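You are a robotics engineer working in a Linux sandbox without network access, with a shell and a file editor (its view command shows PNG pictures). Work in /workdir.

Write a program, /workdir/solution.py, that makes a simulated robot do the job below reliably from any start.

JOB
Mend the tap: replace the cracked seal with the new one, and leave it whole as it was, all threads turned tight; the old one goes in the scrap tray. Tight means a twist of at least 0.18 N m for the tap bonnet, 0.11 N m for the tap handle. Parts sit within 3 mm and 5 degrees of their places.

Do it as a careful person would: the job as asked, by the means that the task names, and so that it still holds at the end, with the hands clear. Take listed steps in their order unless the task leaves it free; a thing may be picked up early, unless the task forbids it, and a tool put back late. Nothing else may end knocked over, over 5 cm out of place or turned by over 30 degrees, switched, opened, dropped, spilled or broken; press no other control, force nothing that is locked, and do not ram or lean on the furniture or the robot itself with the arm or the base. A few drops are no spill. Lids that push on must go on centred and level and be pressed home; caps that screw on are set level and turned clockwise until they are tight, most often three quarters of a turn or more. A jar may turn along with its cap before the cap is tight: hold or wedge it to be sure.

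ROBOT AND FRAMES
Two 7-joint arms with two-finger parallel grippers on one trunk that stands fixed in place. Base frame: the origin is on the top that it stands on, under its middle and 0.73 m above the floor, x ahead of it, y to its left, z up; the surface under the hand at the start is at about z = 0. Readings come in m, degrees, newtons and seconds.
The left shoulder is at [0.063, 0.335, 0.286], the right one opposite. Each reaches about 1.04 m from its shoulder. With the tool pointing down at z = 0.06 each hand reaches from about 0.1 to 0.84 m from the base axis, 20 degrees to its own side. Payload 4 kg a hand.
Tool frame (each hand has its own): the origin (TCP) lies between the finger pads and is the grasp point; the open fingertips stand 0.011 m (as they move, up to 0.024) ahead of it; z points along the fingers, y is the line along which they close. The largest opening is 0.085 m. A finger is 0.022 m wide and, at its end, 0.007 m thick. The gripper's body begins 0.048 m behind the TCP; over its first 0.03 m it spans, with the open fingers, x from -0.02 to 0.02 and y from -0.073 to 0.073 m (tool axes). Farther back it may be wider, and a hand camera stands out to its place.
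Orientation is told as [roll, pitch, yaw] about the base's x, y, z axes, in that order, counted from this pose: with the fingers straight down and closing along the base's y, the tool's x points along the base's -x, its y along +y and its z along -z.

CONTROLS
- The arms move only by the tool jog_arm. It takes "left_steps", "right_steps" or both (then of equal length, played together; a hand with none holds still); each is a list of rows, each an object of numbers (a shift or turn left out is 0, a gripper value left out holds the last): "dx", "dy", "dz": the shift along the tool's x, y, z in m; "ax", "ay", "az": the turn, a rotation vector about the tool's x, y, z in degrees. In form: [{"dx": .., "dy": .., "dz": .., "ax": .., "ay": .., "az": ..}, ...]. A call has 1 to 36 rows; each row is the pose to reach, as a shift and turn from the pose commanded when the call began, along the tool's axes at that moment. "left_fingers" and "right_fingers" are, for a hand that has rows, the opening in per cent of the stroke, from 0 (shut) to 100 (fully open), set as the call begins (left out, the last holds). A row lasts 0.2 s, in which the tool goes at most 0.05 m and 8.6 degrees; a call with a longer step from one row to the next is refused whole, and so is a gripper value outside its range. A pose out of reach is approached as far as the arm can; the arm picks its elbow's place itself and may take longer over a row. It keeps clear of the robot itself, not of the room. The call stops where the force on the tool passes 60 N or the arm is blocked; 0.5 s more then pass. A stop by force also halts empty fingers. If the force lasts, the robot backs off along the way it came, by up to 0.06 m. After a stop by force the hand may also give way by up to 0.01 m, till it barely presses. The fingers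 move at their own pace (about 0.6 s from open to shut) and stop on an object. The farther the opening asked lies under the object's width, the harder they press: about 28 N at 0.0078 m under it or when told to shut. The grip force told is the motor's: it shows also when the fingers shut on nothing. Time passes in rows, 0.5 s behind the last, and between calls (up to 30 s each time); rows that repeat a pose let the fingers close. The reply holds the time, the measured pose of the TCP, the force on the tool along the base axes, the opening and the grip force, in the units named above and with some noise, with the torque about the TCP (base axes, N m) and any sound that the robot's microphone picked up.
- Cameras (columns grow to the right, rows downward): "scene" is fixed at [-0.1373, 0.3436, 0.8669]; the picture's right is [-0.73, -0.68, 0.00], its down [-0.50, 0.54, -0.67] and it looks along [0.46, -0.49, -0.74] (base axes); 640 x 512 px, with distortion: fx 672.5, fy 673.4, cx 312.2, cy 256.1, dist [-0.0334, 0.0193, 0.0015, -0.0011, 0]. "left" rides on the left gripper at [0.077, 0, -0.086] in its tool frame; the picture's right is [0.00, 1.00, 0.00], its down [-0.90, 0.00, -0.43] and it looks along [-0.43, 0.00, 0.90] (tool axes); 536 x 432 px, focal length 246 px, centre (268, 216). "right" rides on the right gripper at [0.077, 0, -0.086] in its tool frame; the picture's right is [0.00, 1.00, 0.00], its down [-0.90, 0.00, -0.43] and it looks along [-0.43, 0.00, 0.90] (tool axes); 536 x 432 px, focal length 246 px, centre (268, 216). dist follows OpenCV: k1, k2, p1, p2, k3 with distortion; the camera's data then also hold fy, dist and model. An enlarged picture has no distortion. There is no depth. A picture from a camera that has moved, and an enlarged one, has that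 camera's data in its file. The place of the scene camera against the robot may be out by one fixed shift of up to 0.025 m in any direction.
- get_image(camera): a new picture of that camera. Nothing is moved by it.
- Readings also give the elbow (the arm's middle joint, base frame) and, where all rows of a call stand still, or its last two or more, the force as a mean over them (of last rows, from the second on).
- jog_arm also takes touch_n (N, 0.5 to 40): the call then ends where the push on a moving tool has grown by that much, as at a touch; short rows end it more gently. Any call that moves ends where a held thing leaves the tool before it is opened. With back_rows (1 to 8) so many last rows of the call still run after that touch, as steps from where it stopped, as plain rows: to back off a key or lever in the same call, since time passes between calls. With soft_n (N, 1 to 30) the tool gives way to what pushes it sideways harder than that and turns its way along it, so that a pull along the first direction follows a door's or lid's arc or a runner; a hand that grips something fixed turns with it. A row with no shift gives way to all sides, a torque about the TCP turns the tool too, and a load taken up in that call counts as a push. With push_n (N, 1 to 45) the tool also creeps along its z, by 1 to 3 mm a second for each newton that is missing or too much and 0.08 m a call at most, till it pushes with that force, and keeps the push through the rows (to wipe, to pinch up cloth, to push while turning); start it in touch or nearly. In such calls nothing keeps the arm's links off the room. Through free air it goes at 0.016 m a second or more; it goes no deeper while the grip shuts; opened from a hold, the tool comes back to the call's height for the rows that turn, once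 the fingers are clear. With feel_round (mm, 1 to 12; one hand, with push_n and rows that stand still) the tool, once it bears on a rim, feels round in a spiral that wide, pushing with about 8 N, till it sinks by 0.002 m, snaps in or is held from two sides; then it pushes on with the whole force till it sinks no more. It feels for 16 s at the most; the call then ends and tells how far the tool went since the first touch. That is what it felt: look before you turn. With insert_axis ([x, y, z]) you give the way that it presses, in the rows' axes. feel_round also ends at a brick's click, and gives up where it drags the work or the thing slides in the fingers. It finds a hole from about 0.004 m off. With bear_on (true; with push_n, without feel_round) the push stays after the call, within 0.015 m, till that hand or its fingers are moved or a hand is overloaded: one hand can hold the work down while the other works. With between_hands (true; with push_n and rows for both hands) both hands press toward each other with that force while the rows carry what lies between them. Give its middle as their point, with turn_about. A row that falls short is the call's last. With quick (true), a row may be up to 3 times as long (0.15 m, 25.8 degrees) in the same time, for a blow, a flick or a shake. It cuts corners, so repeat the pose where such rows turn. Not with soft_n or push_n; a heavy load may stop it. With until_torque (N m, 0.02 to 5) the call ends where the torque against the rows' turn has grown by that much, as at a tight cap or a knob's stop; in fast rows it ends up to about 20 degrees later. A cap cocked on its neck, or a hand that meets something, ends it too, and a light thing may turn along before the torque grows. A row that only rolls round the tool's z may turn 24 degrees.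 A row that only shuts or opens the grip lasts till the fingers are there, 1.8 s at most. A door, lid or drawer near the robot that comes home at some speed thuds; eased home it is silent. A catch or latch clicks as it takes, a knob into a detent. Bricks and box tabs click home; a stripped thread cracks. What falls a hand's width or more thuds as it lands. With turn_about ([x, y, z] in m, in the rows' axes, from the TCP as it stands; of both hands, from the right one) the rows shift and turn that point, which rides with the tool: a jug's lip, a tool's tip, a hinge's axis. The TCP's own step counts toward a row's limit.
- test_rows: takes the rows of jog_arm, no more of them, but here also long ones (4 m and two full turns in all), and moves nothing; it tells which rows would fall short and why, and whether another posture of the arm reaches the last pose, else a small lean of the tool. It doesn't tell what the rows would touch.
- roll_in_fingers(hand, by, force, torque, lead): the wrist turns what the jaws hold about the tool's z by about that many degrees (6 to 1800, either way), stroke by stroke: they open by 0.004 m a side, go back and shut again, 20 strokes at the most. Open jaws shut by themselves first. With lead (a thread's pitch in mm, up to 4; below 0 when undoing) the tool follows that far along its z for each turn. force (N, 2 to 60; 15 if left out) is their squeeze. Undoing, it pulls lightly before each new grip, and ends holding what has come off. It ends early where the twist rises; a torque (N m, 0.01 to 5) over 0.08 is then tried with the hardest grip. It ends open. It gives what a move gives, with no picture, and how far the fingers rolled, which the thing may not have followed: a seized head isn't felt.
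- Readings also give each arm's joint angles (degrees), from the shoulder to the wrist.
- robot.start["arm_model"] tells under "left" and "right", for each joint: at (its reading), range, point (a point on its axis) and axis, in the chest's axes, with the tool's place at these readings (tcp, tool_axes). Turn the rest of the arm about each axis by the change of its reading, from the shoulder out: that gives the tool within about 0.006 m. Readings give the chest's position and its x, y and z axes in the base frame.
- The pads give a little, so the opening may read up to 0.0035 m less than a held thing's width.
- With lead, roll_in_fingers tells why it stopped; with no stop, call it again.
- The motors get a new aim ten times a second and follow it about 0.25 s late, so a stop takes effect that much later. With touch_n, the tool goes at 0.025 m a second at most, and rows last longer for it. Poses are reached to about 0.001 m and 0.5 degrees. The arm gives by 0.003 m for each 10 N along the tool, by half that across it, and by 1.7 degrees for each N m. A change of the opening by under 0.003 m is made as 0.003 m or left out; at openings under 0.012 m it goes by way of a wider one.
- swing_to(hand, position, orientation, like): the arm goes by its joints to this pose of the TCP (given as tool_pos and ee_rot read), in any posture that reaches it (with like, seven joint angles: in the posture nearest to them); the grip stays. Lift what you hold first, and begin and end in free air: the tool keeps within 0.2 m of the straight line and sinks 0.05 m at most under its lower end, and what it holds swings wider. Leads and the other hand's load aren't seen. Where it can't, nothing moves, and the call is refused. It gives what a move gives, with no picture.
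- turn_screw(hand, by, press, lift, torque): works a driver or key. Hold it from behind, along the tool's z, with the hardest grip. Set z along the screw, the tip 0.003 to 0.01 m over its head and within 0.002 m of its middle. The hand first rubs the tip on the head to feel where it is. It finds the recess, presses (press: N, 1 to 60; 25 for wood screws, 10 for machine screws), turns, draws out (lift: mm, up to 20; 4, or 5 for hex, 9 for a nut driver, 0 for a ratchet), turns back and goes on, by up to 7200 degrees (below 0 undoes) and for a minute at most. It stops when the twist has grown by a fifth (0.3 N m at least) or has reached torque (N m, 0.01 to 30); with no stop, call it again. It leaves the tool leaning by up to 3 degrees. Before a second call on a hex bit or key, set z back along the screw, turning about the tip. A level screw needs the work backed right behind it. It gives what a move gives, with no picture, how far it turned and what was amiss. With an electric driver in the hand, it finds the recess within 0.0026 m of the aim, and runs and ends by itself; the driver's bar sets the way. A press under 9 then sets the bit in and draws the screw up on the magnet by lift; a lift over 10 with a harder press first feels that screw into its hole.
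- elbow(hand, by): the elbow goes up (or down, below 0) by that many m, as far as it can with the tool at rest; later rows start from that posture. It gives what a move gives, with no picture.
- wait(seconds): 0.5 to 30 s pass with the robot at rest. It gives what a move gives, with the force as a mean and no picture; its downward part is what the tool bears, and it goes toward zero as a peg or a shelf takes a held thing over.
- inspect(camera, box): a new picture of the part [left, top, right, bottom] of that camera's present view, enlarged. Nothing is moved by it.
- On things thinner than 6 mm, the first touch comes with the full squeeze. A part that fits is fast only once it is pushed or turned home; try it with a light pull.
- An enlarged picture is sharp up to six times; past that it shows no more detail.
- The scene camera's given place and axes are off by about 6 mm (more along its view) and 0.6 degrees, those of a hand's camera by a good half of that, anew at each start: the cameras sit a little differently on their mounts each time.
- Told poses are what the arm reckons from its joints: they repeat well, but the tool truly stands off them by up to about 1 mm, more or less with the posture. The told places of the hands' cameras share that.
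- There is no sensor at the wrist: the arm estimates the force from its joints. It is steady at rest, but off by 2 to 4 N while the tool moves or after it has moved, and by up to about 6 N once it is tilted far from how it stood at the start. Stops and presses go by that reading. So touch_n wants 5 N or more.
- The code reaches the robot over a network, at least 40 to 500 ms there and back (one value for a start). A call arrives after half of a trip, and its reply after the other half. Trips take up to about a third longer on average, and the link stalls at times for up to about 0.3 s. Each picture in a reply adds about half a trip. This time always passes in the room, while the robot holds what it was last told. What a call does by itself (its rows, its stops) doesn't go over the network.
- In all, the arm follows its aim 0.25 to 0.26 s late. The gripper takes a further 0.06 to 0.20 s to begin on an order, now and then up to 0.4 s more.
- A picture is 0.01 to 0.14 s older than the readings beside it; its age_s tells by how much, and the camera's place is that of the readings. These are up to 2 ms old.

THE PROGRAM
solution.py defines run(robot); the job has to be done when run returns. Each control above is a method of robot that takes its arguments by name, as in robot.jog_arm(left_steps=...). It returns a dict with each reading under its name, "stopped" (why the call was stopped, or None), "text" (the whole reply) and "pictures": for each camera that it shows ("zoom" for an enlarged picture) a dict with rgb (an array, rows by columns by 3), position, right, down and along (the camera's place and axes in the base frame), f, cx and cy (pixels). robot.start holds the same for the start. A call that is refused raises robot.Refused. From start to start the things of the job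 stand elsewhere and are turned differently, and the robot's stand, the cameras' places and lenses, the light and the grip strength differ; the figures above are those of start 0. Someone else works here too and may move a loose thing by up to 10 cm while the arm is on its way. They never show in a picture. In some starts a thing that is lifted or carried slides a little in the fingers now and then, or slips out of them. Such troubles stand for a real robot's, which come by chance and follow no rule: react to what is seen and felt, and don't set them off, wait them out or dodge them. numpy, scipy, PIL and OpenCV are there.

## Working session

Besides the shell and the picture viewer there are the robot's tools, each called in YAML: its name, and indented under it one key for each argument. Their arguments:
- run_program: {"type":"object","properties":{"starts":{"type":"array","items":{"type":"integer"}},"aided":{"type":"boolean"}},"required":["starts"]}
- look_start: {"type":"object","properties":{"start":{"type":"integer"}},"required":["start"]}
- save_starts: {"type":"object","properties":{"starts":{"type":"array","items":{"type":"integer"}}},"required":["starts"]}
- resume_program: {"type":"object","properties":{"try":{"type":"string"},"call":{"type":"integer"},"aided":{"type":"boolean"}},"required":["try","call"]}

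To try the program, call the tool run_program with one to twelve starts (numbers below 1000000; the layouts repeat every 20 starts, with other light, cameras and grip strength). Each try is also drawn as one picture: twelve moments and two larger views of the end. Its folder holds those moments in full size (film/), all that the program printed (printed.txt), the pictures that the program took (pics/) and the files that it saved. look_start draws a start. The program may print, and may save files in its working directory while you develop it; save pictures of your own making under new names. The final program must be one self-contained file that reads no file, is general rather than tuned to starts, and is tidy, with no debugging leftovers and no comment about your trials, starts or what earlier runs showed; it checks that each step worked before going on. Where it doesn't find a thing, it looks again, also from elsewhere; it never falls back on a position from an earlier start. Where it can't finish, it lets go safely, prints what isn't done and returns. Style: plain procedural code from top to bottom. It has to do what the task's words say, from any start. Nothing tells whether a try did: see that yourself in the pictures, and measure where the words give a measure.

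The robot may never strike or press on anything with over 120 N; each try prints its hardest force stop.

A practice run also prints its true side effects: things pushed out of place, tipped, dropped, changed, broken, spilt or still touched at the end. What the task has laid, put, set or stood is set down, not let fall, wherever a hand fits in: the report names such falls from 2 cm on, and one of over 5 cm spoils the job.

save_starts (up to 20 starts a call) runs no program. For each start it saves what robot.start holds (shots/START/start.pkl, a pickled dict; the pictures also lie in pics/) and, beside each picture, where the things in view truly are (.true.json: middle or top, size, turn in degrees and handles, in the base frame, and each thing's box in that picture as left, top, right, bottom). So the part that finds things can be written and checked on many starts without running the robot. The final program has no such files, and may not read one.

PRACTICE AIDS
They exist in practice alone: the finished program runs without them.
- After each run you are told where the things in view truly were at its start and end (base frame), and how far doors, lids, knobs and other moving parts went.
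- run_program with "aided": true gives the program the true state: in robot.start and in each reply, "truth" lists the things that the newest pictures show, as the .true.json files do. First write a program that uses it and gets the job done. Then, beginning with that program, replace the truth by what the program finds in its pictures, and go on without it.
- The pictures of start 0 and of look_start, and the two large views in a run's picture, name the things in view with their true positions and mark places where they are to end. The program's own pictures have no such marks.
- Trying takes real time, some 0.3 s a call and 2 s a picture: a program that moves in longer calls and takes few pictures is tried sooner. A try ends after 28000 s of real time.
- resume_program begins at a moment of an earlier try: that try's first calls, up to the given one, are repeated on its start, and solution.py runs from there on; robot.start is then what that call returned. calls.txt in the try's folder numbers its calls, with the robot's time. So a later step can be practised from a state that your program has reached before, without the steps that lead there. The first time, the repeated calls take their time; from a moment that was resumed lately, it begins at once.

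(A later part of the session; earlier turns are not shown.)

```bash
cd /workdir/w; sed -n 1,330p p_job.py
```

```text
# ---------------------------------------------------------------- finding things

def overlook(hand, y, lean):
    """A picture down on the table from high above; more lean looks nearer to the robot."""
    pose = np.array([0.39 - 0.0016 * lean, y, 0.42 - 0.0015 * lean, 0, lean, easy_yaw(hand, (0.36, y)) / 3])
    waypoints = route(hand, pose) if state['aim'][hand][2] < 0.35 else [pose]
    glide(hand, path_by([state['aim'][hand], *waypoints]) + [pose], None if state['held'] else 0.06)
    return wide_view(hand)


def views():
    """Rounds of four pictures that cover the table, each round from other places."""
    for middle in (0.05, -0.04, 0.14):
        hands = sorted(SIDE, key=lambda hand: hand != state['hand'])
        yield [overlook(hand, middle + 0.2 * SIDE[hand], lean) for lean in (24, 0) for hand in hands]


def survey():
    """Map the table with both hand cameras."""
    tap = tray = seal = None
    for pics in views():
        leaflet = leaflet_cells(pics[0]) | leaflet_cells(pics[2])
        for pic in pics:
            printed = leaflet_cells(pic) | leaflet
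            tap = spot_tap(pic, printed) if tap is None else tap
            tray = spot_tray(pic) if tray is None else tray
            seal = spot_blue(pic, printed) if seal is None else seal
        if tap is not None and tray is not None and seal is not None:
            world.update({'tap': tap, 'tray': tray, 'leaflet': leaflet, 'wall': far_edge(pics), 'last seen': {},
                          'thread hand': 'right' if tap[1] > 0 else 'left'})
            world['parts'] = {part['name']: (part, on_stud(part['seat']), UP) for part in PARTS}
            world['parts']['new seal'] = (NEW_SEAL, seal, UP)
            world['first views'], world['first places'] = pics, list(world['parts'].values())
            map_clutter(pics)
            return
    raise Setback('the tap, the scrap tray or the new seal is not to be seen')


def map_clutter(pics):
    """Mark what stands on the table besides the things that are known by name; the larger, the higher."""
    cells = [clutter_cells(pic) for pic in pics]
    looks = sum(seen for _, seen in cells)
    odd = 2 * sum(grown(odd, 0.008) & seen for odd, seen in cells) > looks
    world['clutter'] = np.zeros(odd.shape)
    for blob in blobs(odd & ~grown(height_map() > 0, 0.016), 0.0006):
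        area = hull(blob).sum() * CELL ** 2
        world['clutter'][hull(blob) if area < 0.015 else blob] = 0.034 if area < 0.012 else 0.06
    world['clutter'][looks == 0] = 0.034


def study_tap(hand):
    """Take the tap's exact place, as this arm reckons it."""
    x, y, heading = world['tap']
    for yaw in (0, 60, -60):
        hover([hand], (x, y), 0.27, np.degrees(heading) + yaw, 0.05)
        pic = close_view(hand, np.array([x + 0.04 * np.cos(heading), y + 0.04 * np.sin(heading), 0]), 0.1)
        trials = [world['tap'] + [0, 0, turn] for turn in np.radians(np.arange(-6, 7, 1.5))]
        shifts = [best_shift(pic, *plate_edges(place), grid(0.001, 0.012, 0.012, 0), 2) for place in trials]
        best = int(np.argmax([score for _, score in shifts]))
        place, match = fit_plate(pic, trials[best] + shifts[best][0], (4, 2, 2))
        if match > 0.5:
            world['tap'] = place
            world['parts'].update({part['name']: (part, on_stud(part['seat']), UP) for part in PARTS[:3]})
            return
    raise Setback('there is no clear picture of the tap')


def find_tray():
    for pics in views():
        for pic in pics:
            if (tray := spot_tray(pic)) is not None:
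                world['tray'] = tray
                return
    raise Setback('the scrap tray is not to be seen')


def resting_fits(pic, part, place):
    """The best fit near a place for each way that a part can rest, and the best of them propped up on something."""
    floor = height_map()[round_cells(place, 0.01)].min()
    floor *= floor < 0.006
    fits = [find_near(pic, part, [(np.r_[place[:2], floor + resting_height(part, axis)], axis) for axis in axes], 0.03)
            for axes in resting_axes(part)]
    best = max(fits, key=lambda fit: fit[2])
    propped = find_near(pic, part, [best[:2]], 0.003, leeway=0.005)
    return [fit for fit in fits + [propped] * bool(propped[2] > best[2] + 0.1) if fit[2] > 0.45]


def identify(part, place, yaw):
    """Look closely at a place from three sides; True if they agree that the part rests there, whichever way up."""
    pics, fits = [], []
    for turn in (0, 60, 120):
        try:
            hand = hover(SIDE, place, 0.13, (yaw + turn) * SIDE[state['hand']], 0.06)
        except Setback:
            return False
        pics.append(view_of(hand, part, place * [1, 1, 0] + 0.015 * UP, 0.03))
        fits += [fit for fit in resting_fits(pics[-1], part, place)
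                 if all(np.linalg.norm(fit[0] - other) > 0.012 for _, other, _ in world['parts'].values())]
        if not fits:
            return False
    matches = [np.mean([find_near(pic, part, [fit[:2]], 0.001)[2] for pic in pics]) for fit in fits]
    if max(matches) < 0.53:
        return False
    centre, axis, _ = fits[np.argmax(matches)]
    world['parts'][part['name']] = (part, centre, np.sign(axis[2]) * UP if abs(axis[2]) > 0.995 else axis)
    return True


def seen_on_stud(part, least_match):
    hand = hover([world['thread hand']], world['tap'], max(0.16, part['seat'] + 0.08), 0, 0.05)
    return height_on_stud(hand, part, STUD_TOP + part['height'] / 2 - part['seat'], least_match) is not None


def look_for(part):
    """Find a part that has fallen or been moved: on the stud, or wherever the table looks different."""
    last = world['last seen'].get(part['name'], world['tap'])
    near_stud = np.linalg.norm(last[:2] - world['tap'][:2]) < 0.05
    if near_stud and seen_on_stud(part, 0.7):
        return
    for yaw, pics in zip((0, 30, -30), views()):
        world['tray'] = next((tray for tray in map(spot_tray, pics) if tray is not None), world['tray'])
        known = list(world['parts'].values()) + world['first places']
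        places = peaks(novelty(pics, world['first views'], known) / (1 + distances(last) / 0.3), 4, 0.03) + [last]
        blue = [spot_blue(pic, world['leaflet']) for pic in pics[:2] if part is NEW_SEAL]
        if any(identify(part, place, yaw) for place in blue + places if place is not None):
            return
    if not seen_on_stud(part, 0.55):
        raise Setback(f"the {part['name']} is not to be found")


def free_spots(hands):
    """Bare places on the table near the tap that these hands get at with ease, the best first."""
    bare = (height_map() == 0) & WORK_AREA & (CELLS[..., 0] < world['wall'])
    room = cv2.distanceTransform(bare.astype(np.uint8), cv2.DIST_L2, 5) * CELL
    worth = 6 * np.minimum(room, 0.085) - distances(world['tap']) - 3 * np.maximum(0, 0.16 - CELLS[..., 0])
    for hand in SIDE:
        out = distances(SHOULDER * [1, SIDE[hand], 1])
        worth -= 5 * np.maximum(0, abs(out - 0.46) - 0.16 if hand in hands else 0.19 - out)
    return peaks(np.where(room > 0.035, worth, -np.inf), 6, 0.05)


# ---------------------------------------------------------------- taking and setting down

def on_stud(height):
    return np.r_[world['tap'][:2], height]


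def is_on_stud(part):
    centre = world['parts'][part['name']][1]
    return same_place(centre, world['tap']) and centre[2] > 0.07


def open_for(part):
    return part['width'] + 0.013


def shut_on(hand, part):
    set_fingers(hand, part['shut'])
    if reading(hand, 'finger_force') < 1.5 or abs(reading(hand, 'width') - part['width'] + 0.001) > 0.0035:
        set_fingers(hand, open_for(part))
        world['parts'].pop(part['name'], None)
        raise Setback(f"the {part['name']} is not between the fingers")


def note_held(hand, part, centre, axis):
    pose = measured(hand)
    axes = axes_of(pose)
    state['held'] = (part, ((centre - pose[:3]) @ axes) * [1, 0, 1], in_tool(part, axis, pose))
    del world['parts'][part['name']]


def held_centre(hand):
    pose = measured(hand)
    return pose[:3] + axes_of(pose) @ state['held'][1]


def release(hand, axis=UP):
    part, centre = state['held'][0], held_centre(hand)
    state['held'], world['parts'][part['name']] = None, (part, centre, axis)
    set_fingers(hand, open_for(part))


def in_tool(part, axis, pose):
    """A part's axis in the tool's axes; of a seal's two ends, the one toward the hand counts as its top."""
    axis = axis @ axes_of(pose)
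    return -axis if axis[2] > 0 and not part['turns'] else axis


def righting_lean(axis):
    """The lean that brings a held part upright, from its axis in the tool's axes."""
    return np.degrees(np.arctan2(axis[0], -axis[2]))


def over_floor(pose, floor):
    """The pose, raised where needed to keep the fingertips off the floor."""
    lean = np.radians(pose[4])
    return raised(pose, max(0, floor + 0.024 * np.cos(lean) + 0.011 * abs(np.sin(lean)) - pose[2]))


def grasp_pose(part, centre, axis, yaw, lean=0.0):
    pose = np.r_[centre + part['grip'] * axis, 0, lean, yaw]
    pose[:3] -= part['depth'] * axes_of(pose)[:, 2]
    return over_floor(pose, max(0, centre[2] - resting_height(part, axis)) + 0.0022)


def carry_pose(centre, yaw, tipped=0.0):
    """The pose that has the held part's centre there, and its axis upright or tipped by so many degrees."""
    _, offset, axis = state['held']
    pose = np.array([0, 0, 0, 0, righting_lean(axis) + tipped, yaw])
    pose[:3] = centre - axes_of(pose) @ offset
    return pose


def yaws_for(axis):
    """The yaws that put the line of the jaws across a part's axis."""
    heading = np.degrees(np.arctan2(axis[1], axis[0]))
    return YAWS if abs(axis[2]) > 0.99 else [yaw for yaw in (heading - 180, heading, heading + 180) if abs(yaw) < 165]


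def failures(hand, pose):
    """How often a pose like this one was out of reach or gave no hold."""
    return sum(hand == other and all(abs(pose - tried) < [0.03, 0.03, 0.015, 90, 15, 20])
               for other, tried in state['failed'])


def grips(part, centre, axis, tops):
    """The ways to take a part, as (cost, hand, pose, the lean that would then bring it upright)."""
    poses = [grasp_pose(part, centre, axis, yaw, lean) for yaw in yaws_for(axis) for lean in LEANS]
    return [(awkwardness(hand, pose, open_for(part), tops) + 70 * failures(hand, pose), hand, pose,
             righting_lean(in_tool(part, axis, pose))) for hand in SIDE for pose in poses]


def can_lean(lean):
    return LEANS[0] - 3 < lean < LEANS[-1] + 5


def detour(lean):
    """The cost of first setting down a part that is held so: upright if the hand can lean that far, else lying."""
    return 15 + (lean / 22) ** 2 if can_lean(lean) else 60 if can_lean(lean + 90) or can_lean(lean - 90) else np.inf


def least_strain(hand, place, leans):
    return min(strain(hand, np.r_[place, 0, lean, yaw]) for yaw in YAWS for lean in leans)


def clear_of_stud(part, height):
    """How far a part with its centre at this height has to rise to be well above the stud."""
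    return STUD_TOP + 0.012 + part['height'] / 2 - height


def reach_round(part, onward):
    """Bring an open hand round a part and give the hand, or None if there is no room for the fingers."""
    _, centre, axis = world['parts'][part['name']]
    options = [(cost + min(onward(hand, lean), detour(lean)), hand, [backed(pose, 0.05), pose])
               for cost, hand, pose, lean in grips(part, centre, axis, obstacles(centre)) if cost < np.inf]
    if not any(option[0] < np.inf for option in options):
        return None
    hand, pose = first_in_reach(options)
    state['failed'].append((hand, pose))
    travel(hand, backed(pose, 0.05), open_for(part))
    for radius in (0.012, 0.004):
        centre, axis = see_part(hand, part, centre, axis, radius)
        pose = grasp_pose(part, centre, axis, min(yaws_for(axis), key=lambda yaw: abs(yaw - pose[5])), pose[4])
        go(hand, backed(pose, (pose - state['aim'][hand])[:3] @ axes_of(pose)[:, 2]))
        if not feel_to(hand, pose) and not is_at(hand, pose):
            free_the_hand()
            return None
    return hand


def drag_clear(part):
    """Draw a part that is hemmed in out into the open, under the shut fingertips."""
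    _, centre, axis = world['parts'][part['name']]
    crowd = cv2.GaussianBlur((height_map(centre) > 0.006).astype(np.float32), (0, 0), 0.02 / CELL)
    if is_on_stud(part) or crowd[round_cells(centre, 0.003)].max() < 0.02:
        return
    goal = peaks(np.where(round_cells(centre, 0.035), -crowd, -np.inf), 1, 0)[0]
    way, tops = (goal - centre) * [1, 1, 0], obstacles(centre)
    top = centre + 0.1 * way + resting_height(part, -axis) * UP
    poses = [over_floor(backed(np.r_[top, 0, lean, yaw], 0.024), top[2] - 0.002) for yaw in YAWS for lean in LEANS[:-2]]
    hand, pose = first_in_reach([(awkwardness(hand, pose, 0, tops), hand, [backed(pose, 0.05), pose])
                                 for hand in SIDE for pose in poses])
    travel(hand, backed(pose, 0.05), 0)
    del world['parts'][part['name']]
    world['last seen'][part['name']] = goal
    feel_to(hand, backed(pose, -0.003), force=6, pace=0.003)
    jog(hand, straight(state['aim'][hand], state['aim'][hand] + np.r_[way, 0, 0, 0], 0.003), bound=True, push_n=7)


def pick_up(part, onward):
    """Take a part that is not screwed on; onward(hand, lean) is the cost of going on with it so. Gives the hand."""
    world['last seen'][part['name']] = world['parts'][part['name']][1]
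    hand = reach_round(part, onward)
    if not hand:
        drag_clear(part)
        raise Setback(f"the fingers do not get round the {part['name']}")
    (_, centre, axis), pose = world['parts'][part['name']], state['aim'][hand]
    away = raised(pose, clear_of_stud(part, centre[2])) if is_on_stud(part) else backed(pose, 0.04)
    shut_on(hand, part)
    note_held(hand, part, centre, axis)
    if not feel_to(hand, away, force=12):
        release(hand, axis)
        raise Setback(f"the {part['name']} does not come away")
    state['failed'].pop()
    return hand


def fetch(part, onward):
    """Get a part into a hand that can go on with it, by way of the table where it has to be righted or passed on."""
    for _ in range(5):
        hand = unscrew(part) if part['turns'] and is_on_stud(part) else pick_up(part, onward)
        see_held(hand)
        if onward(hand, righting_lean(state['held'][2])) < 15:
            return hand
        put_aside(hand, min(SIDE, key=lambda other: onward(other, 0)))
    raise Setback(f"there is no good hold on the {part['name']}")


def bring_over(hand, centre, lift, yaw, tipped=0.0):
    """Carry the held part to that much above a place, minding how it sits in the fingers."""
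    travel(hand, raised(carry_pose(centre, yaw, tipped), lift))
    for _ in range(3):
        as_thought = see_held(hand)
        if not can_lean(righting_lean(state['held'][2]) + tipped):
            raise Setback('the part has swung too far in the fingers')
        go(hand, raised(carry_pose(centre, yaw, tipped), lift))
        if as_thought:
            break
```

```bash
cd /workdir/w; sed -n 331,640p p_job.py; cat d_hooks.py
```

```text
def lower_to(hand, pose, force=6):
    """Lower the held part till it bears on something; gives how far over the pose. A seal is too soft to be felt."""
    feel_to(hand, raised(pose, -0.005 if state['held'][0]['turns'] else -0.001), force, pace=0.003)
    return measured(hand)[2] - pose[2]


def set_down(hand, centre, yaw, tipped, floor):
    """Lower the held part to a floor, let go and see it rest there; gives its centre."""
    part = state['held'][0]
    pose = over_floor(carry_pose(centre, yaw, tipped), floor)
    axis = axes_of(pose) @ state['held'][2]
    if lower_to(hand, pose) > 0.003:
        world['clutter'][round_cells(centre, 0.01)] = 0.01
        raise Setback(f"the {part['name']} does not get down to its place")
    release(hand, axis)
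    go(hand, raised(state['aim'][hand], 0.05))
    axis = max(sum(resting_axes(part), []), key=lambda rest: rest @ axis if part['turns'] else abs(rest @ axis))
    return see_part(hand, part, np.r_[centre[:2], floor + resting_height(part, axis)], axis, 0.008)[0]


def put_aside(hand, next_hand):
    """Stand the held part on a bare place of the table, or else lay it so that the next grip can right it."""
    (part, _, held_axis), tops, options = state['held'], obstacles(), []
    lean = righting_lean(held_axis)
    tipped = 0 if can_lean(lean) else -90 * np.sign(lean)
    for rank, spot in enumerate(free_spots({hand, next_hand})):
        for yaw in YAWS:
            axis = axes_of([0, 0, 0, 0, lean + tipped, yaw]) @ held_axis
            centre = spot + resting_height(part, axis) * UP
            pose = over_floor(carry_pose(centre, yaw, tipped), 0)
            cost = rank + awkwardness(hand, pose, open_for(part), tops)
            if tipped and cost < np.inf:
                cost += min(grip[0] + detour(grip[3]) for grip in grips(part, centre, axis, tops))
            options.append((cost, hand, [raised(pose, 0.04), pose]))
    _, pose = first_in_reach(options)
    centre = np.r_[(pose[:3] + axes_of(pose) @ state['held'][1])[:2], resting_height(part, axes_of(pose) @ held_axis)]
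    bring_over(hand, centre, 0.04, pose[5], tipped)
    set_down(hand, centre, pose[5], tipped, 0.0)


# ---------------------------------------------------------------- the stud and its threads

def stud_pose(part, height, yaw):
    return grasp_pose(part, on_stud(height), UP, yaw)


def stroke_yaws(hand, part):
    """The least and the greatest yaw of a stroke of the wrist on the tap."""
    tops, options = obstacles(world['tap']), []
    for low in range(-150, 151 - STROKE, 10):
        sweep = [stud_pose(part, part['seat'], low + turn) for turn in range(0, STROKE + 1, 30)]
        cost = max(awkwardness(hand, pose, open_for(part), tops) for pose in sweep)
        options.append((cost, hand, [raised(sweep[0], 0.07)] + sweep))
    high = first_in_reach(options)[1][5]
    return high - STROKE, high


def centre_on_stud(hand):
    """Shut jaws centre themselves on a part on the stud, which tells the axis's place along their line."""
    pose = measured(hand)
    across = axes_of(pose)[:2, 1]
    world['tap'][:2] += 0.6 * across * ((pose[:2] - world['tap'][:2]) @ across)


def stroke(hand, start, end, pull=0.0, opening=None, rate=24, **options):
    """Turn the tool on the stud's axis from one pose to the other, and pull upward if asked; True unless stopped."""
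    path = [state['aim'][hand], start] + straight(start, end, turn=rate) + [raised(end, pull)] * 2 * (pull > 0)
    return jog(hand, path, opening, bound=True, **options)


def unscrew(part):
    """Turn a part off its thread stroke by stroke, with a light pull after each, and lift it off; gives the hand."""
    hand = world['thread hand']
    low, high = stroke_yaws(hand, part)
    height, lead = world['parts'][part['name']][1][2], part['pitch'] * STROKE / 360
    travel(hand, raised(stud_pose(part, height, low), max(clear_of_stud(part, height), 0.045)), open_for(part))
    if not feel_to(hand, stud_pose(part, height, low)):
        raise Setback(f"the fingers do not get round the {part['name']}")
    for _ in range((part['turns'] + 3) * 360 // STROKE):
        shut_on(hand, part)
        centre_on_stud(hand)
        end = stud_pose(part, height + lead, high)
        stroke(hand, stud_pose(part, height, low), end, pull=0.003)
        height = min(height + lead, part['seat'] + part['turns'] * part['pitch'] + 0.002)
        if measured(hand)[2] > end[2] + 0.0018:
            note_held(hand, part, on_stud(height + 0.0025), UP)
            if feel_to(hand, raised(state['aim'][hand], clear_of_stud(part, height + 0.003)), force=12):
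                return hand
            state['held'] = None
        else:
            centre_on_stud(hand)
        world['parts'][part['name']] = (part, on_stud(height), UP)
        stroke(hand, stud_pose(part, height, high), stud_pose(part, height, low), opening=open_for(part))
    raise Setback(f"the {part['name']} does not come off its thread")


def put_on_stud(part, yaws):
    """Fetch a part and lower it over the stud, to its seat or to the start of its thread; gives the hand."""
    centre = on_stud(part['seat'] + part['turns'] * part['pitch'])
    lift = clear_of_stud(part, centre[2])

    def onward(hand, lean):
        fit = hand == world['thread hand'] and abs(lean) < (12 if part['turns'] else 22)
        return (lean / 10) ** 2 if fit else np.inf

    hand = fetch(part, onward)
    tops, poses = obstacles(centre), [carry_pose(centre, yaw) for yaw in yaws]
    yaw = first_in_reach([(awkwardness(hand, pose, open_for(part), tops), hand, [raised(pose, lift), pose]) for pose in poses])[1][5]
    for _ in range(4):
        bring_over(hand, centre, lift, yaw)
        pose = carry_pose(centre, yaw)
        short = lower_to(hand, pose)
        if 0.003 < short < lift - 0.02:
            short = lower_to(hand, pose, 12)
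        if abs(short) < 0.003:
            return hand
        go(hand, raised(pose, lift))
    raise Setback(f"the {part['name']} does not go onto the stud")


def twist_at_rest(hand):
    state['readings'] = state['robot'].wait(seconds=0.5)
    return reading(hand, 'ft_torque')[2]


def tighten(hand, part, yaw):
    """Turn on a little at a time; True if letting go then takes the twist of a tight thread off the wrist.

    The torque reading drifts while the arm moves, and slipping pads carry less between the bonnet's ribs.
    """
    twists = []
    for turn in (50, 9, 9, 9, 9, 9, 9):
        shut_on(hand, part)
        stroke(hand, stud_pose(part, part['seat'], yaw), stud_pose(part, part['seat'], yaw - turn), rate=5)
        held, yaw = twist_at_rest(hand), yaw - turn
        set_fingers(hand, open_for(part))
        twists.append(held - twist_at_rest(hand))
        if len(twists) > 1 and max(twists) > TIGHT:
            return True
    return False


def screw_on(hand, low, high):
    """Screw the held part down from the start of its thread: all its turns, and on till it is tight."""
    part = state['held'][0]
    lead, rest = part['pitch'] * STROKE / 360, held_centre(hand)[2] - 0.0005
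    jog(hand, [carry_pose(on_stud(rest - lead * k / 16), high - STROKE * k / 16) for k in range(17)], bound=True)
    release(hand)
    to_go = 360 * part['turns'] - STROKE
    go(hand, stud_pose(part, part['seat'] + part['pitch'] * to_go / 360, low))
    for _ in range((part['turns'] + 4) * 360 // STROKE):
        height = part['seat'] + part['pitch'] * max(to_go, 0) / 360
        stroke(hand, stud_pose(part, height, measured(hand)[5]), stud_pose(part, height, high), opening=open_for(part))
        if to_go > 15:
            shut_on(hand, part)
            centre_on_stud(hand)
            end = stud_pose(part, max(height - lead, part['seat']), low)
            if stroke(hand, stud_pose(part, height, high), end, rate=20, until_torque=0.33):
                centre_on_stud(hand)
            to_go -= high - measured(hand)[5]
        elif tighten(hand, part, high):
            return
    raise Setback(f"the {part['name']} does not get tight")


def check_seated(hand, part):
    """Lift the open hand and see that the part sits at its proper height."""
    go(hand, raised(state['aim'][hand], 0.055))
    for turn in (0, -45 * np.sign(state['aim'][hand][5] or 1)):
        go(hand, state['aim'][hand] + [0, 0, 0, 0, 0, turn])
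        height = height_on_stud(hand, part, 0.008, 0.55)
        if height is not None and height < 0.0025:
            return
    if height is None:
        del world['parts'][part['name']]
    raise Setback(f"the {part['name']} is not at its seat")


# ---------------------------------------------------------------- the steps of the job

def get_ready():
    """Map the table roughly, find the cameras' true places, and map it again with them."""
    state['mount'] = {hand: np.zeros(6) for hand in SIDE}
    survey()
    for hand in SIDE:
        calibrate(hand)
    park('right')
    survey()
    study_tap(world['thread hand'])


def take_off(part):
    if is_on_stud(part):
        hand = unscrew(part)
        put_aside(hand, hand)


def in_tray(hand, place):
    """Whether the tray's red floor is seen all round this place."""
    ring = round_cells(place, 0.03) & ~round_cells(place, 0.02)
    return red_cells(wide_view(hand), TRAY_FLOOR)[ring].mean() > 0.7


def lies_in_tray(part):
    centre = world['parts'].get(part['name'], (part, UP))[1]
    return centre[2] < 0.02 and box_cells(world['tray'], -0.06, 0.06, 0.045)[round_cells(centre, 0.004)].all()


def lay_in_tray(hand):
    """Set the held seal down in the tray's middle, wherever the tray now stands."""
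    for _ in range(3):
        (part, _, axis), tops = state['held'], obstacles()
        centre, lean = np.r_[world['tray'][:2], TRAY_FLOOR + part['height'] / 2], righting_lean(axis)
        poses = [over_floor(carry_pose(centre, yaw, tip), TRAY_FLOOR) for yaw in YAWS for tip in (0, 10, -10, 20, -20)]
        _, pose = first_in_reach([(awkwardness(hand, pose, open_for(part), tops) + abs(pose[4] - lean) / 5, hand,
                                   [raised(pose, 0.08), pose]) for pose in poses])
        bring_over(hand, centre, 0.08, pose[5], pose[4] - lean)
        if not in_tray(hand, centre):
            find_tray()
        elif in_tray(hand, set_down(hand, centre, pose[5], pose[4] - lean, TRAY_FLOOR)):
            return
        else:
            find_tray()
            break
    raise Setback('the scrap tray has moved')


def scrap_old_seal():
    ease = {hand: least_strain(hand, np.r_[world['tray'][:2], 0.03], LEANS[1:-3]) for hand in SIDE}
    try:
        hand = fetch(OLD_SEAL, lambda hand, lean: ease[hand] + (lean / 22) ** 2 if can_lean(lean) else np.inf)
    except Setback:
        if not lies_in_tray(OLD_SEAL):
            raise
    else:
        lay_in_tray(hand)


def fit_new_seal():
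    hand = put_on_stud(NEW_SEAL, YAWS)
    release(hand)
    check_seated(hand, NEW_SEAL)


def put_back(part):
    low, high = stroke_yaws(world['thread hand'], part)
    hand = put_on_stud(part, [high])
    screw_on(hand, low, high)
    check_seated(hand, part)


def free_the_hand():
    """Take the working hand up and out of things, and set down what it holds, to be looked at afresh."""
    hand = state['hand']
    if not state['held'] and reading(hand, 'finger_force') > 1.5:
        set_fingers(hand, reading(hand, 'width') + 0.013)
    by = np.clip(0.25 - state['aim'][hand][2], 0, 0.06)
    feel_to(hand, (raised if state['held'] else backed)(state['aim'][hand], by), force=15)
    if state['held']:
        part = state['held'][0]
        see_held(hand)
        put_aside(hand, hand)
        del world['parts'][part['name']]


def attempt(step, *arguments):
    """Do a step; after a setback find the parts again and start it over. True if it got done."""
    for setbacks in range(10):
        try:
            if setbacks and step is not get_ready:
                free_the_hand()
                for part in PARTS:
                    if part['name'] not in world['parts']:
                        look_for(part)
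            step(*arguments)
            return True
        except (Setback, state['robot'].Refused) as problem:
            print(f'Setback: {problem}.')
    return False


def withdraw():
    free_the_hand()
    for hand in sorted(SIDE, key=lambda hand: hand != state['hand']):
        park(hand)


def run(robot):
    world.clear()
    state.update(robot=robot, readings=robot.wait(seconds=0.5), held=None, hand='right', camera={}, failed=[])
    state['aim'] = {hand: measured(hand) for hand in SIDE}
    steps = [('find the things', get_ready), ('take off the handle', take_off, HANDLE),
             ('take off the bonnet', take_off, BONNET), ('scrap the cracked seal', scrap_old_seal),
             ('fit the new seal', fit_new_seal), ('screw on the bonnet', put_back, BONNET),
             ('screw on the handle', put_back, HANDLE)]
    while steps and attempt(*steps[0][1:]):
        steps.pop(0)
    print('Not done: ' + ', '.join(step[0] for step in steps) + '.' if steps else 'The tap is mended.')
    for _ in range(3 * bool(world)):
        try:
            withdraw()
            break
        except (Setback, robot.Refused) as problem:
            print(f'Setback while withdrawing: {problem}.')


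# ---------------------------------------------------------------- DEV HOOKS
import pickle as _pk, time as _tm, traceback as _tb, sys as _sys
_log = open('log.txt', 'w'); _D = dict(n=0, truth=None, calls=0, pic=None, fit=None)
def _f(v, k=1, d=1): return np.round(np.asarray(v, float) * k, d).tolist()
def _say(*a):
    print('%6.1f #%d' % (state['readings'].get('t', 0) if 'readings' in state else 0, _D['calls']), *a, file=_log); _log.flush()
_NAMES = {'handle': 'tap handle', 'bonnet': 'tap bonnet'}
def _true(name):
    for t in _D['truth'] or []:
        if t['name'] == _NAMES.get(name, name): return t
class _Robot:
    def __init__(s, r): s.r = r; s.Refused = r.Refused; s.start = r.start
    def __getattr__(s, k):
        def call(**kw):
            try: r = getattr(s.r, k)(**kw)
            except Exception as e: _say('REFUSED', k, e); raise
            finally: _D['calls'] += 1
            if k in ('inspect', 'get_image'): _D['truth'] = r.get('truth')
            if k == 'test_rows' and 'fall short' in r['text']: _say('  test', r['text'][:130])
            if k in ('elbow', 'swing_to'): _say('  ', k, kw['hand'], _f(r[kw['hand'] + '_elbow'], 1, 2), _f(r[kw['hand'] + '_tool_pos'], 1000), r[kw['hand'] + '_joint angles'], r['stopped'] or '')
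            if k == 'jog_arm':
                h = 'left' if 'left_steps' in kw else 'right'
                extra = [l for l in r['text'].split('\n') if not l.startswith(('left', 'right', 'chest', 't:', 'stopped', 'hardest', 'stops so'))]
                _say('  jog', h[0], next(f.name[:9] for f in _tb.extract_stack()[::-1] if f.name not in ('call','jog','glide','<genexpr>','go','g')), len(kw[h + '_steps']), _f(r[h + '_tool_pos'], 1000), r[h + '_ee_rot'], 'F', r[h + '_ft_force'], 'Tz', r[h + '_ft_torque'][2], 'w', _f(r[h + '_width'], 1000), r[h + '_finger_force'], 'el', _f(r[h + '_elbow'][2], 1, 2), (r['stopped'] or '')[:400], extra or '')
                if extra or (r['stopped'] and 'changed by as much' not in r['stopped']): print('%.0f' % r['t'], (r['stopped'] or '')[:100], str(extra)[:100])
            return r
        return call
def _plain(pic): return {k: (_plain(v) if k == 'as told' else v) for k, v in pic.items() if isinstance(k, str)}
def _keep(tag, pic, **more):
    _D['n'] += 1; name = '%03d_%s' % (_D['n'], tag.replace(' ', '_'))
    d = _plain(pic); d.update(truth=_D['truth'], **more)
    _pk.dump(d, open(name + '.pkl', 'wb')); return name
def _wrap(name, after=None):
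    f = globals()[name]
    def g(*a, **k):
        if not after: _say(name, [x['name'] if isinstance(x, dict) else x for x in a if isinstance(x, str) or isinstance(x, dict) and 'name' in x])
        before = state.get('held'); r = f(*a, **k)
        if after: after(r, before, *a, **k)
        return r
    globals()[name] = g
def _err(name, c):
    t = _true(name); return (_f(c - t['centre'], 1000), 'tilt', t.get('tilt')) if t else None
def _a_close(r, b, hand, *a): _D['pic'] = r
def _a_wide(r, b, hand): _say('wide', _keep('wide_' + hand, r))
def _a_mount(r, b, pic): _say('cal', 'match %.2f' % r[1], _f(r[0], 1000), _keep('cal', pic))
def _a_near(r, b, pic, part, guesses, radius, leeway=0):
    _say('see', part['name'], 'match %.2f' % r[2], _f(r[0], 1000), _f(r[1], 1, 2), 'moved', _f(r[0] - guesses[0][0], 1000), 'err', _err(part['name'], r[0]), _keep('see_' + part['name'], pic, part=part['name'], guess=(guesses, radius, leeway), fit=r))
def _a_stud(r, b, pic, part, centre, rise):
    _say('stud', part['name'], 'match %.2f' % r[2], 'over seat', _f(r[0] - centre, 1000), 'err', _err(part['name'], r[0]), _keep('stud_' + part['name'], pic, part=part['name'], guess=(centre, rise), fit=r))
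def _a_held(r, b, pic, part, centre, axis):
    _say('held', part['name'], 'match %.2f' % r[2], _f(r[0], 1000), _f(np.degrees(r[1][:2])), 'was', _f(centre, 1000), _f(np.degrees(axis[:2])), 'err', _err(part['name'], pic['tool'][0] + pic['tool'][1] @ r[0]), _keep('held_' + part['name'], pic, part=part['name'], guess=(centre, axis), fit=r))
def _a_study(r, b, hand): _say('tap', hand, _f(world['tap'][:2], 1000), _f(np.degrees(world['tap'][2])), _keep('tap_' + hand, _D['pic']))
def _a_first(r, b, options): _say('plan', r[0], _f(r[1][:3], 1000, 0), _f(r[1][3:]), 'cost %.1f' % min(o[0] for o in options if o[2][-1] is r[1]))
def _dump(name): _pk.dump(dict(world, **{'first views': [_plain(p) for p in world['first views']]}), open(name, 'wb'))
def _a_survey(r, b): _say('survey', _f(world['tap'], 1, 3), _f(world['tray'], 1, 3), _f(world['parts']['new seal'][1], 1, 3), 'wall', world['wall']); _dump('world.pkl')
def _a_twist(r, b, hand): _say('twist', r)
def _a_tray(r, b, hand, place): _say('in_tray', r, _f(place, 1000))
def _a_peaks(r, b, worth, count, apart): _say('peaks', [(_f(p[:2], 1000, 0), round(float(worth[distances(p) < 0.001].max()), 2)) for p in r])
for _n, _a in (('close_view', _a_close), ('wide_view', _a_wide), ('fit_mount', _a_mount), ('find_near', _a_near), ('find_on_stud', _a_stud), ('find_in_fingers', _a_held), ('study_tap', _a_study), ('first_in_reach', _a_first), ('survey', _a_survey), ('in_tray', _a_tray), ('twist_at_rest', _a_twist), ('peaks', _a_peaks)): _wrap(_n, _a)
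for _n in ('unscrew', 'put_aside', 'pick_up', 'put_on_stud', 'screw_on', 'scrap_old_seal', 'fit_new_seal', 'look_for', 'identify', 'check_seated', 'free_the_hand', 'find_tray', 'drag_clear'): _wrap(_n)
_print = print
def print(*a, **k):
    if 'file' not in k and a and str(a[0]).startswith(('Setback', 'Not done', 'The tap')): _say('>>>', *a)
    _print(*a, **k)
_attempt = attempt
def attempt(step, *a):
    if 'first views' in world:
        _pk.dump((dict(world, **{'first views': [_plain(p) for p in world['first views']]}), {k: ({h: _plain(c) for h, c in v.items()} if k == 'camera' else v) for k, v in state.items() if k != 'robot'}), open('ck_%d.pkl' % _D['calls'], 'wb'))
    _say('STEP', [x['name'] for x in a])
    return _attempt(step, *a)
def _restore(robot, path):
    w, s = _pk.load(open(path, 'rb')); named = {p['name']: p for p in PARTS}
    world.update(w); state.update(s, robot=_Robot(robot)); _D['calls'] = int(path.split('ck_')[1][:-4])
    if 'wall' not in w:
        pics, parts = w['first views'], w['parts']; world['leaflet'] = leaflet_cells(pics[0]) | leaflet_cells(pics[2]); world['wall'] = far_edge(pics)
        world['parts'] = {p[0]['name']: p for p in w['first places']}; map_clutter(pics); state['failed'] = []
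    world['first places'] = [(named[p['name']], c, a) for p, c, a in w['first places']]
    world['parts'] = {n: (named[n], c, a) for n, (_, c, a) in w['parts'].items()}
def _rest(k):
    steps = [(take_off, HANDLE), (take_off, BONNET), (scrap_old_seal,), (fit_new_seal,), (put_back, BONNET), (put_back, HANDLE)][k:]
    while steps and attempt(*steps[0]): steps.pop(0)
    print('The tap: steps left', len(steps)); withdraw()
_run = run
def run(robot):
    try: _run(_Robot(robot))
    except Exception: _say(_tb.format_exc()); print(_tb.format_exc()[-700:])
    _say('tap', _f(world.get('tap', [0]), 1000))
    _log.close()
```

run_program:
  starts: [40,41,42,43,44,45,46,47,48,49,52,53]
  aided: false

```text
start 40: the program ran to its end; ended at 639 s after 325 calls; force stops 0; side effects: none; picture: runs/035_start40/film.png
truly, at the start (base frame, m): new seal middle [0.259, 0.038, 0.006], turned -177.0 degrees; tap bonnet middle [0.32, 0.13, 0.089], turned -90.0 degrees; tap handle middle [0.32, 0.13, 0.154], turned -90.0 degrees; drip scrap top [0.244, -0.181, 0.004], turned -76.0 degrees; leaflet middle [0.535, -0.191, 0.133], turned -84.0 degrees; handle rest middle [0.338, -0.011, 0.017], turned -69.0 degrees; scrap tray middle [0.244, -0.181, 0.013], turned -76.0 degrees
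truly, at the end (base frame, m): tap bonnet middle [0.32, 0.13, 0.089], turned -108.0 degrees; tap handle middle [0.32, 0.13, 0.154], turned -85.0 degrees; cracked seal middle [0.245, -0.18, 0.01], turned -105.0 degrees; drip scrap top [0.244, -0.181, 0.004], turned -76.0 degrees
613 stopped in row 8 (right hand): the torque grew by the amount asked; the commanded pose is now the me []
The tap is mended.

start 41: the program ran to its end; ended at 697 s after 365 calls; force stops 0; side effects: none; picture: runs/035_start41/film.png
truly, at the start (base frame, m): new seal middle [0.312, 0.233, 0.006], turned -60.0 degrees; tap bonnet middle [0.27, 0.13, 0.089], turned -90.0 degrees; tap handle middle [0.27, 0.13, 0.154], turned -90.0 degrees; drip scrap top [0.258, -0.204, 0.004], turned -56.0 degrees; leaflet middle [0.533, -0.205, 0.133], turned -101.0 degrees
truly, at the end (base frame, m): new seal middle [0.27, 0.13, 0.091], turned -30.0 degrees; tap bonnet middle [0.27, 0.13, 0.089], turned -59.0 degrees; tap handle middle [0.27, 0.13, 0.154], turned -85.0 degrees; cracked seal middle [0.26, -0.204, 0.01], turned -90.0 degrees; drip scrap top [0.258, -0.204, 0.004], turned -56.0 degrees
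Setback: the bonnet is not where it should be.
670 stopped in row 8 (right hand): the torque grew by the amount asked; the commanded pose is now the me []
The tap is mended.

start 42: the program ran to its end; ended at 1336 s after 905 calls; force stops 0; side effects: none; picture: runs/035_start42/film.png
truly, at the start (base frame, m): new seal middle [0.249, 0.154, 0.006], turned -32.0 degrees; tap bonnet middle [0.12, -0.02, 0.089], turned -90.0 degrees; tap handle middle [0.12, -0.02, 0.154], turned -90.0 degrees; drip scrap top [0.18, -0.334, 0.004], turned -97.0 degrees; leaflet middle [0.383, -0.314, 0.133], turned -81.0 degrees; handle rest middle [0.182, -0.191, 0.017], turned -110.0 degrees; scrap tray middle [0.18, -0.334, 0.013], turned -97.0 degrees
truly, at the end (base frame, m): new seal middle [0.249, 0.154, 0.006], turned -32.0 degrees; tap bonnet middle [0.341, 0.137, 0.012], turned -29.0 degrees; tap handle middle [0.306, 0.043, 0.04], turned -178.0 degrees; drip scrap top [0.179, -0.334, 0.004], turned -97.0 degrees; leaflet middle [0.383, -0.314, 0.133], turned -81.0 degrees; tap spares carton middle [0.41, 0.4, 0.028], turned -98.0 degrees
Setback: the scrap tray has moved.
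549 stopped in row 6 (left hand): the held thing left the tool; the commanded pose is now the measured o []
Setback: the cracked seal has slipped out of the fingers.
612 stopped in row 15 (left hand): the held thing left the tool; the commanded pose is now the measured  ['heard: thud']
Setback: the cracked seal has slipped out of the fingers.
666  ['the right forearm leant on something, up to 7 N']
Setback: the right arm did not get to where it was sent.
Setback: the cracked seal is not to be found.
Setback: the cracked seal is not to be found.
Setback: the cracked seal is not to be found.
Setback: the cracked seal is not to be found.
Setback: the cracked seal is not to be found.
Setback: the cracked seal is not to be found.
Not done: scrap the cracked seal, fit the new seal, screw on the bonnet, screw on the handle.

start 43: the program ran to its end; ended at 643 s after 333 calls; force stops 0; side effects: none; picture: runs/035_start43/film.png
truly, at the start (base frame, m): new seal middle [0.355, 0.266, 0.006], turned 22.0 degrees; tap bonnet middle [0.32, 0.13, 0.089], turned -90.0 degrees; tap handle middle [0.32, 0.13, 0.154], turned -90.0 degrees; drip scrap top [0.354, -0.185, 0.004], turned -91.0 degrees; tap spares carton middle [0.61, 0.55, 0.028], turned -98.0 degrees; leaflet middle [0.536, -0.224, 0.133], turned -95.0 degrees; handle rest middle [0.329, -0.018, 0.017], turned -101.0 degrees; scrap tray middle [0.354, -0.185, 0.013], turned -91.0 degrees
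truly, at the end (base frame, m): new seal middle [0.32, 0.13, 0.091], turned 15.0 degrees; tap bonnet middle [0.32, 0.13, 0.089], turned -104.0 degrees; tap handle middle [0.32, 0.13, 0.154], turned -88.0 degrees; cracked seal middle [0.354, -0.184, 0.01], turned -105.0 degrees; drip scrap top [0.354, -0.185, 0.004], turned -91.0 degrees
617 stopped in row 8 (right hand): the torque grew by the amount asked; the commanded pose is now the me []
The tap is mended.

start 44: the program ran to its end; ended at 799 s after 374 calls; force stops 0; side effects: none; picture: runs/035_start44/film.png
truly, at the start (base frame, m): new seal middle [0.178, 0.309, 0.006], turned 58.0 degrees; tap bonnet middle [0.27, 0.08, 0.089], turned -90.0 degrees; tap handle middle [0.27, 0.08, 0.154], turned -90.0 degrees; drip scrap top [0.234, -0.219, 0.004], turned -86.0 degrees
truly, at the end (base frame, m): tap bonnet middle [0.27, 0.08, 0.089], turned -103.0 degrees; tap handle middle [0.27, 0.08, 0.154], turned -83.0 degrees; cracked seal middle [0.235, -0.219, 0.01], turned -105.0 degrees; drip scrap top [0.234, -0.219, 0.004], turned -86.0 degrees
764 stopped in row 8 (right hand): the torque grew by the amount asked; the commanded pose is now the me []
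The tap is mended.

start 45: the program ran to its end; ended at 988 s after 508 calls; force stops 0; side effects: none; picture: runs/035_start45/film.png
truly, at the start (base frame, m): new seal middle [0.314, 0.225, 0.006], turned 98.0 degrees; tap bonnet middle [0.27, 0.03, 0.089], turned -90.0 degrees; tap handle middle [0.27, 0.03, 0.154], turned -90.0 degrees; drip scrap top [0.27, -0.26, 0.004], turned -102.0 degrees; leaflet middle [0.504, -0.353, 0.133], turned -94.0 degrees
truly, at the end (base frame, m): tap bonnet middle [0.27, 0.03, 0.089], turned 3.0 degrees; tap handle middle [0.27, 0.03, 0.154], turned 13.0 degrees; cracked seal middle [0.272, -0.259, 0.01], turned -91.0 degrees; drip scrap top [0.27, -0.26, 0.004], turned -102.0 degrees; leaflet middle [0.504, -0.353, 0.133], turned -94.0 degrees
194 stopped in row 6 (right hand): the held thing left the tool; the commanded pose is now the measured  ['heard: thud, thud']
Setback: the handle has slipped out of the fingers.
Setback: the new seal is not where it should be.
474 stopped in row 5 (right hand): the held thing left the tool; the commanded pose is now the measured  ['heard: thud']
Setback: the bonnet has slipped out of the fingers.
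Setback: the part has swung too far in the fingers.
681 stopped in row 4 (right hand): the held thing left the tool; the commanded pose is now the measured  []
Setback: the handle has slipped out of the fingers.
Setback: the right arm did not get to where it was sent.
957 stopped in row 8 (right hand): the torque grew by the amount asked; the commanded pose is now the me []
The tap is mended.

start 46: the program ran to its end; ended at 755 s after 401 calls; force stops 0; side effects: none; picture: runs/035_start46/film.png
truly, at the start (base frame, m): new seal middle [0.256, 0.282, 0.006], turned 162.0 degrees; tap bonnet middle [0.32, 0.08, 0.089], turned -90.0 degrees; tap handle middle [0.32, 0.08, 0.154], turned -90.0 degrees; drip scrap top [0.28, -0.257, 0.004], turned -82.0 degrees; leaflet middle [0.588, -0.209, 0.133], turned -91.0 degrees; handle rest middle [0.21, -0.053, 0.017], turned -53.0 degrees
truly, at the end (base frame, m): tap bonnet middle [0.32, 0.08, 0.089], turned -102.0 degrees; tap handle middle [0.32, 0.08, 0.154], turned -79.0 degrees; cracked seal middle [0.283, -0.256, 0.01], turned -105.0 degrees; drip scrap top [0.28, -0.257, 0.004], turned -82.0 degrees
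346 stopped in row 13 (right hand): the held thing left the tool; the commanded pose is now the measured ['heard: thud']
Setback: the new seal has slipped out of the fingers.
398 stopped in row 12 (right hand): the held thing left the tool; the commanded pose is now the measured []
Setback: the new seal has slipped out of the fingers.
The tap is mended.

start 47: the program ran to its end; ended at 681 s after 328 calls; force stops 0; side effects: none; picture: runs/035_start47/film.png
truly, at the start (base frame, m): new seal middle [0.19, 0.024, 0.006], turned 89.0 degrees; tap bonnet middle [0.22, 0.13, 0.089], turned -90.0 degrees; tap handle middle [0.22, 0.13, 0.154], turned -90.0 degrees; drip scrap top [0.242, -0.185, 0.004], turned -63.0 degrees; leaflet middle [0.5, -0.232, 0.133], turned -93.0 degrees; handle rest middle [0.3, -0.019, 0.017], turned -110.0 degrees; scrap tray middle [0.242, -0.185, 0.013], turned -63.0 degrees; tap spares carton middle [0.51, 0.55, 0.028], turned -98.0 degrees
truly, at the end (base frame, m): tap bonnet middle [0.22, 0.13, 0.089], turned -108.0 degrees; tap handle middle [0.22, 0.13, 0.154], turned -81.0 degrees; cracked seal middle [0.242, -0.184, 0.01], turned -90.0 degrees; drip scrap top [0.242, -0.185, 0.004], turned -63.0 degrees
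647 stopped in row 8 (right hand): the torque grew by the amount asked; the commanded pose is now the me []
The tap is mended.

start 48: the program ran to its end; ended at 692 s after 339 calls; force stops 0; side effects: none; picture: runs/035_start48/film.png
truly, at the start (base frame, m): new seal middle [0.065, 0.219, 0.006], turned -16.0 degrees; tap bonnet middle [0.17, 0.03, 0.089], turned -90.0 degrees; tap handle middle [0.17, 0.03, 0.154], turned -90.0 degrees; drip scrap top [0.077, -0.181, 0.004], turned -119.0 degrees; leaflet middle [0.419, -0.318, 0.133], turned -99.0 degrees; handle rest middle [0.227, -0.122, 0.017], turned -75.0 degrees
truly, at the end (base frame, m): tap bonnet middle [0.17, 0.03, 0.089], turned 19.0 degrees; tap handle middle [0.17, 0.03, 0.154], turned -81.0 degrees; cracked seal middle [0.079, -0.181, 0.01], turned -105.0 degrees; drip scrap top [0.077, -0.181, 0.004], turned -119.0 degrees; leaflet middle [0.419, -0.318, 0.133], turned -99.0 degrees
660 stopped in row 8 (right hand): the torque grew by the amount asked; the commanded pose is now the me []
The tap is mended.

start 49: the program ran to its end; ended at 820 s after 431 calls; force stops 0; side effects: none; picture: runs/035_start49/film.png
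truly, at the start (base frame, m): new seal middle [0.047, 0.095, 0.006], turned 36.0 degrees; tap bonnet middle [0.17, 0.08, 0.089], turned -90.0 degrees; tap handle middle [0.17, 0.08, 0.154], turned -90.0 degrees; drip scrap top [0.19, -0.242, 0.004], turned -66.0 degrees; leaflet middle [0.409, -0.267, 0.133], turned -88.0 degrees; handle rest middle [0.234, -0.048, 0.017], turned -92.0 degrees
truly, at the end (base frame, m): tap bonnet middle [0.17, 0.08, 0.089], turned -127.0 degrees; tap handle middle [0.17, 0.08, 0.154], turned -83.0 degrees; cracked seal middle [0.195, -0.242, 0.009], turned -103.0 degrees; drip scrap top [0.19, -0.242, 0.004], turned -66.0 degrees; tap spares carton middle [0.46, 0.5, 0.028], turned -98.0 degrees
Setback: the new seal is not between the fingers.
424 stopped in row 8 (right hand): the held thing left the tool; the commanded pose is now the measured  []
Setback: the bonnet has slipped out of the fingers.
Setback: the bonnet is not where it should be.
794 stopped in row 8 (right hand): the torque grew by the amount asked; the commanded pose is now the me []
The tap is mended.

start 52: the program ran to its end; ended at 793 s after 423 calls; force stops 0; side effects: none; picture: runs/035_start52/film.png
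truly, at the start (base frame, m): new seal middle [0.102, 0.173, 0.006], turned 116.0 degrees; tap bonnet middle [0.17, 0.13, 0.089], turned -90.0 degrees; tap handle middle [0.17, 0.13, 0.154], turned -90.0 degrees; drip scrap top [0.216, -0.16, 0.004], turned -123.0 degrees; leaflet middle [0.455, -0.241, 0.133], turned -82.0 degrees
truly, at the end (base frame, m): tap bonnet middle [0.17, 0.13, 0.089], turned -110.0 degrees; tap handle middle [0.17, 0.13, 0.154], turned 99.0 degrees; cracked seal middle [0.219, -0.162, 0.01], turned -105.0 degrees; drip scrap top [0.216, -0.16, 0.004], turned -123.0 degrees; tap spares carton middle [0.46, 0.55, 0.028], turned -98.0 degrees
491 stopped in row 9 (right hand): the held thing left the tool; the commanded pose is now the measured  ['heard: thud']
Setback: the handle has slipped out of the fingers.
769 stopped in row 8 (right hand): the torque grew by the amount asked; the commanded pose is now the me []
The tap is mended.

start 53: the program ran to its end; ended at 845 s after 450 calls; force stops 0; side effects: none; picture: runs/035_start53/film.png
truly, at the start (base frame, m): new seal middle [0.243, 0.218, 0.006], turned -176.0 degrees; tap bonnet middle [0.27, 0.08, 0.089], turned -90.0 degrees; tap handle middle [0.27, 0.08, 0.154], turned -90.0 degrees; drip scrap top [0.245, -0.182, 0.004], turned -96.0 degrees; leaflet middle [0.496, -0.265, 0.133], turned -95.0 degrees; handle rest middle [0.204, -0.049, 0.017], turned -76.0 degrees; scrap tray middle [0.245, -0.182, 0.013], turned -96.0 degrees
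truly, at the end (base frame, m): tap bonnet middle [0.27, 0.08, 0.089], turned -104.0 degrees; tap handle middle [0.27, 0.08, 0.154], turned -180.0 degrees; cracked seal middle [0.247, -0.182, 0.01], turned -90.0 degrees; drip scrap top [0.245, -0.182, 0.004], turned -96.0 degrees
Setback: the new seal is not where it should be.
538 stopped in row 6 (right hand): the held thing left the tool; the commanded pose is now the measured  []
Setback: the handle has slipped out of the fingers.
820 stopped in row 8 (right hand): the torque grew by the amount asked; the commanded pose is now the me []
The tap is mended.
```

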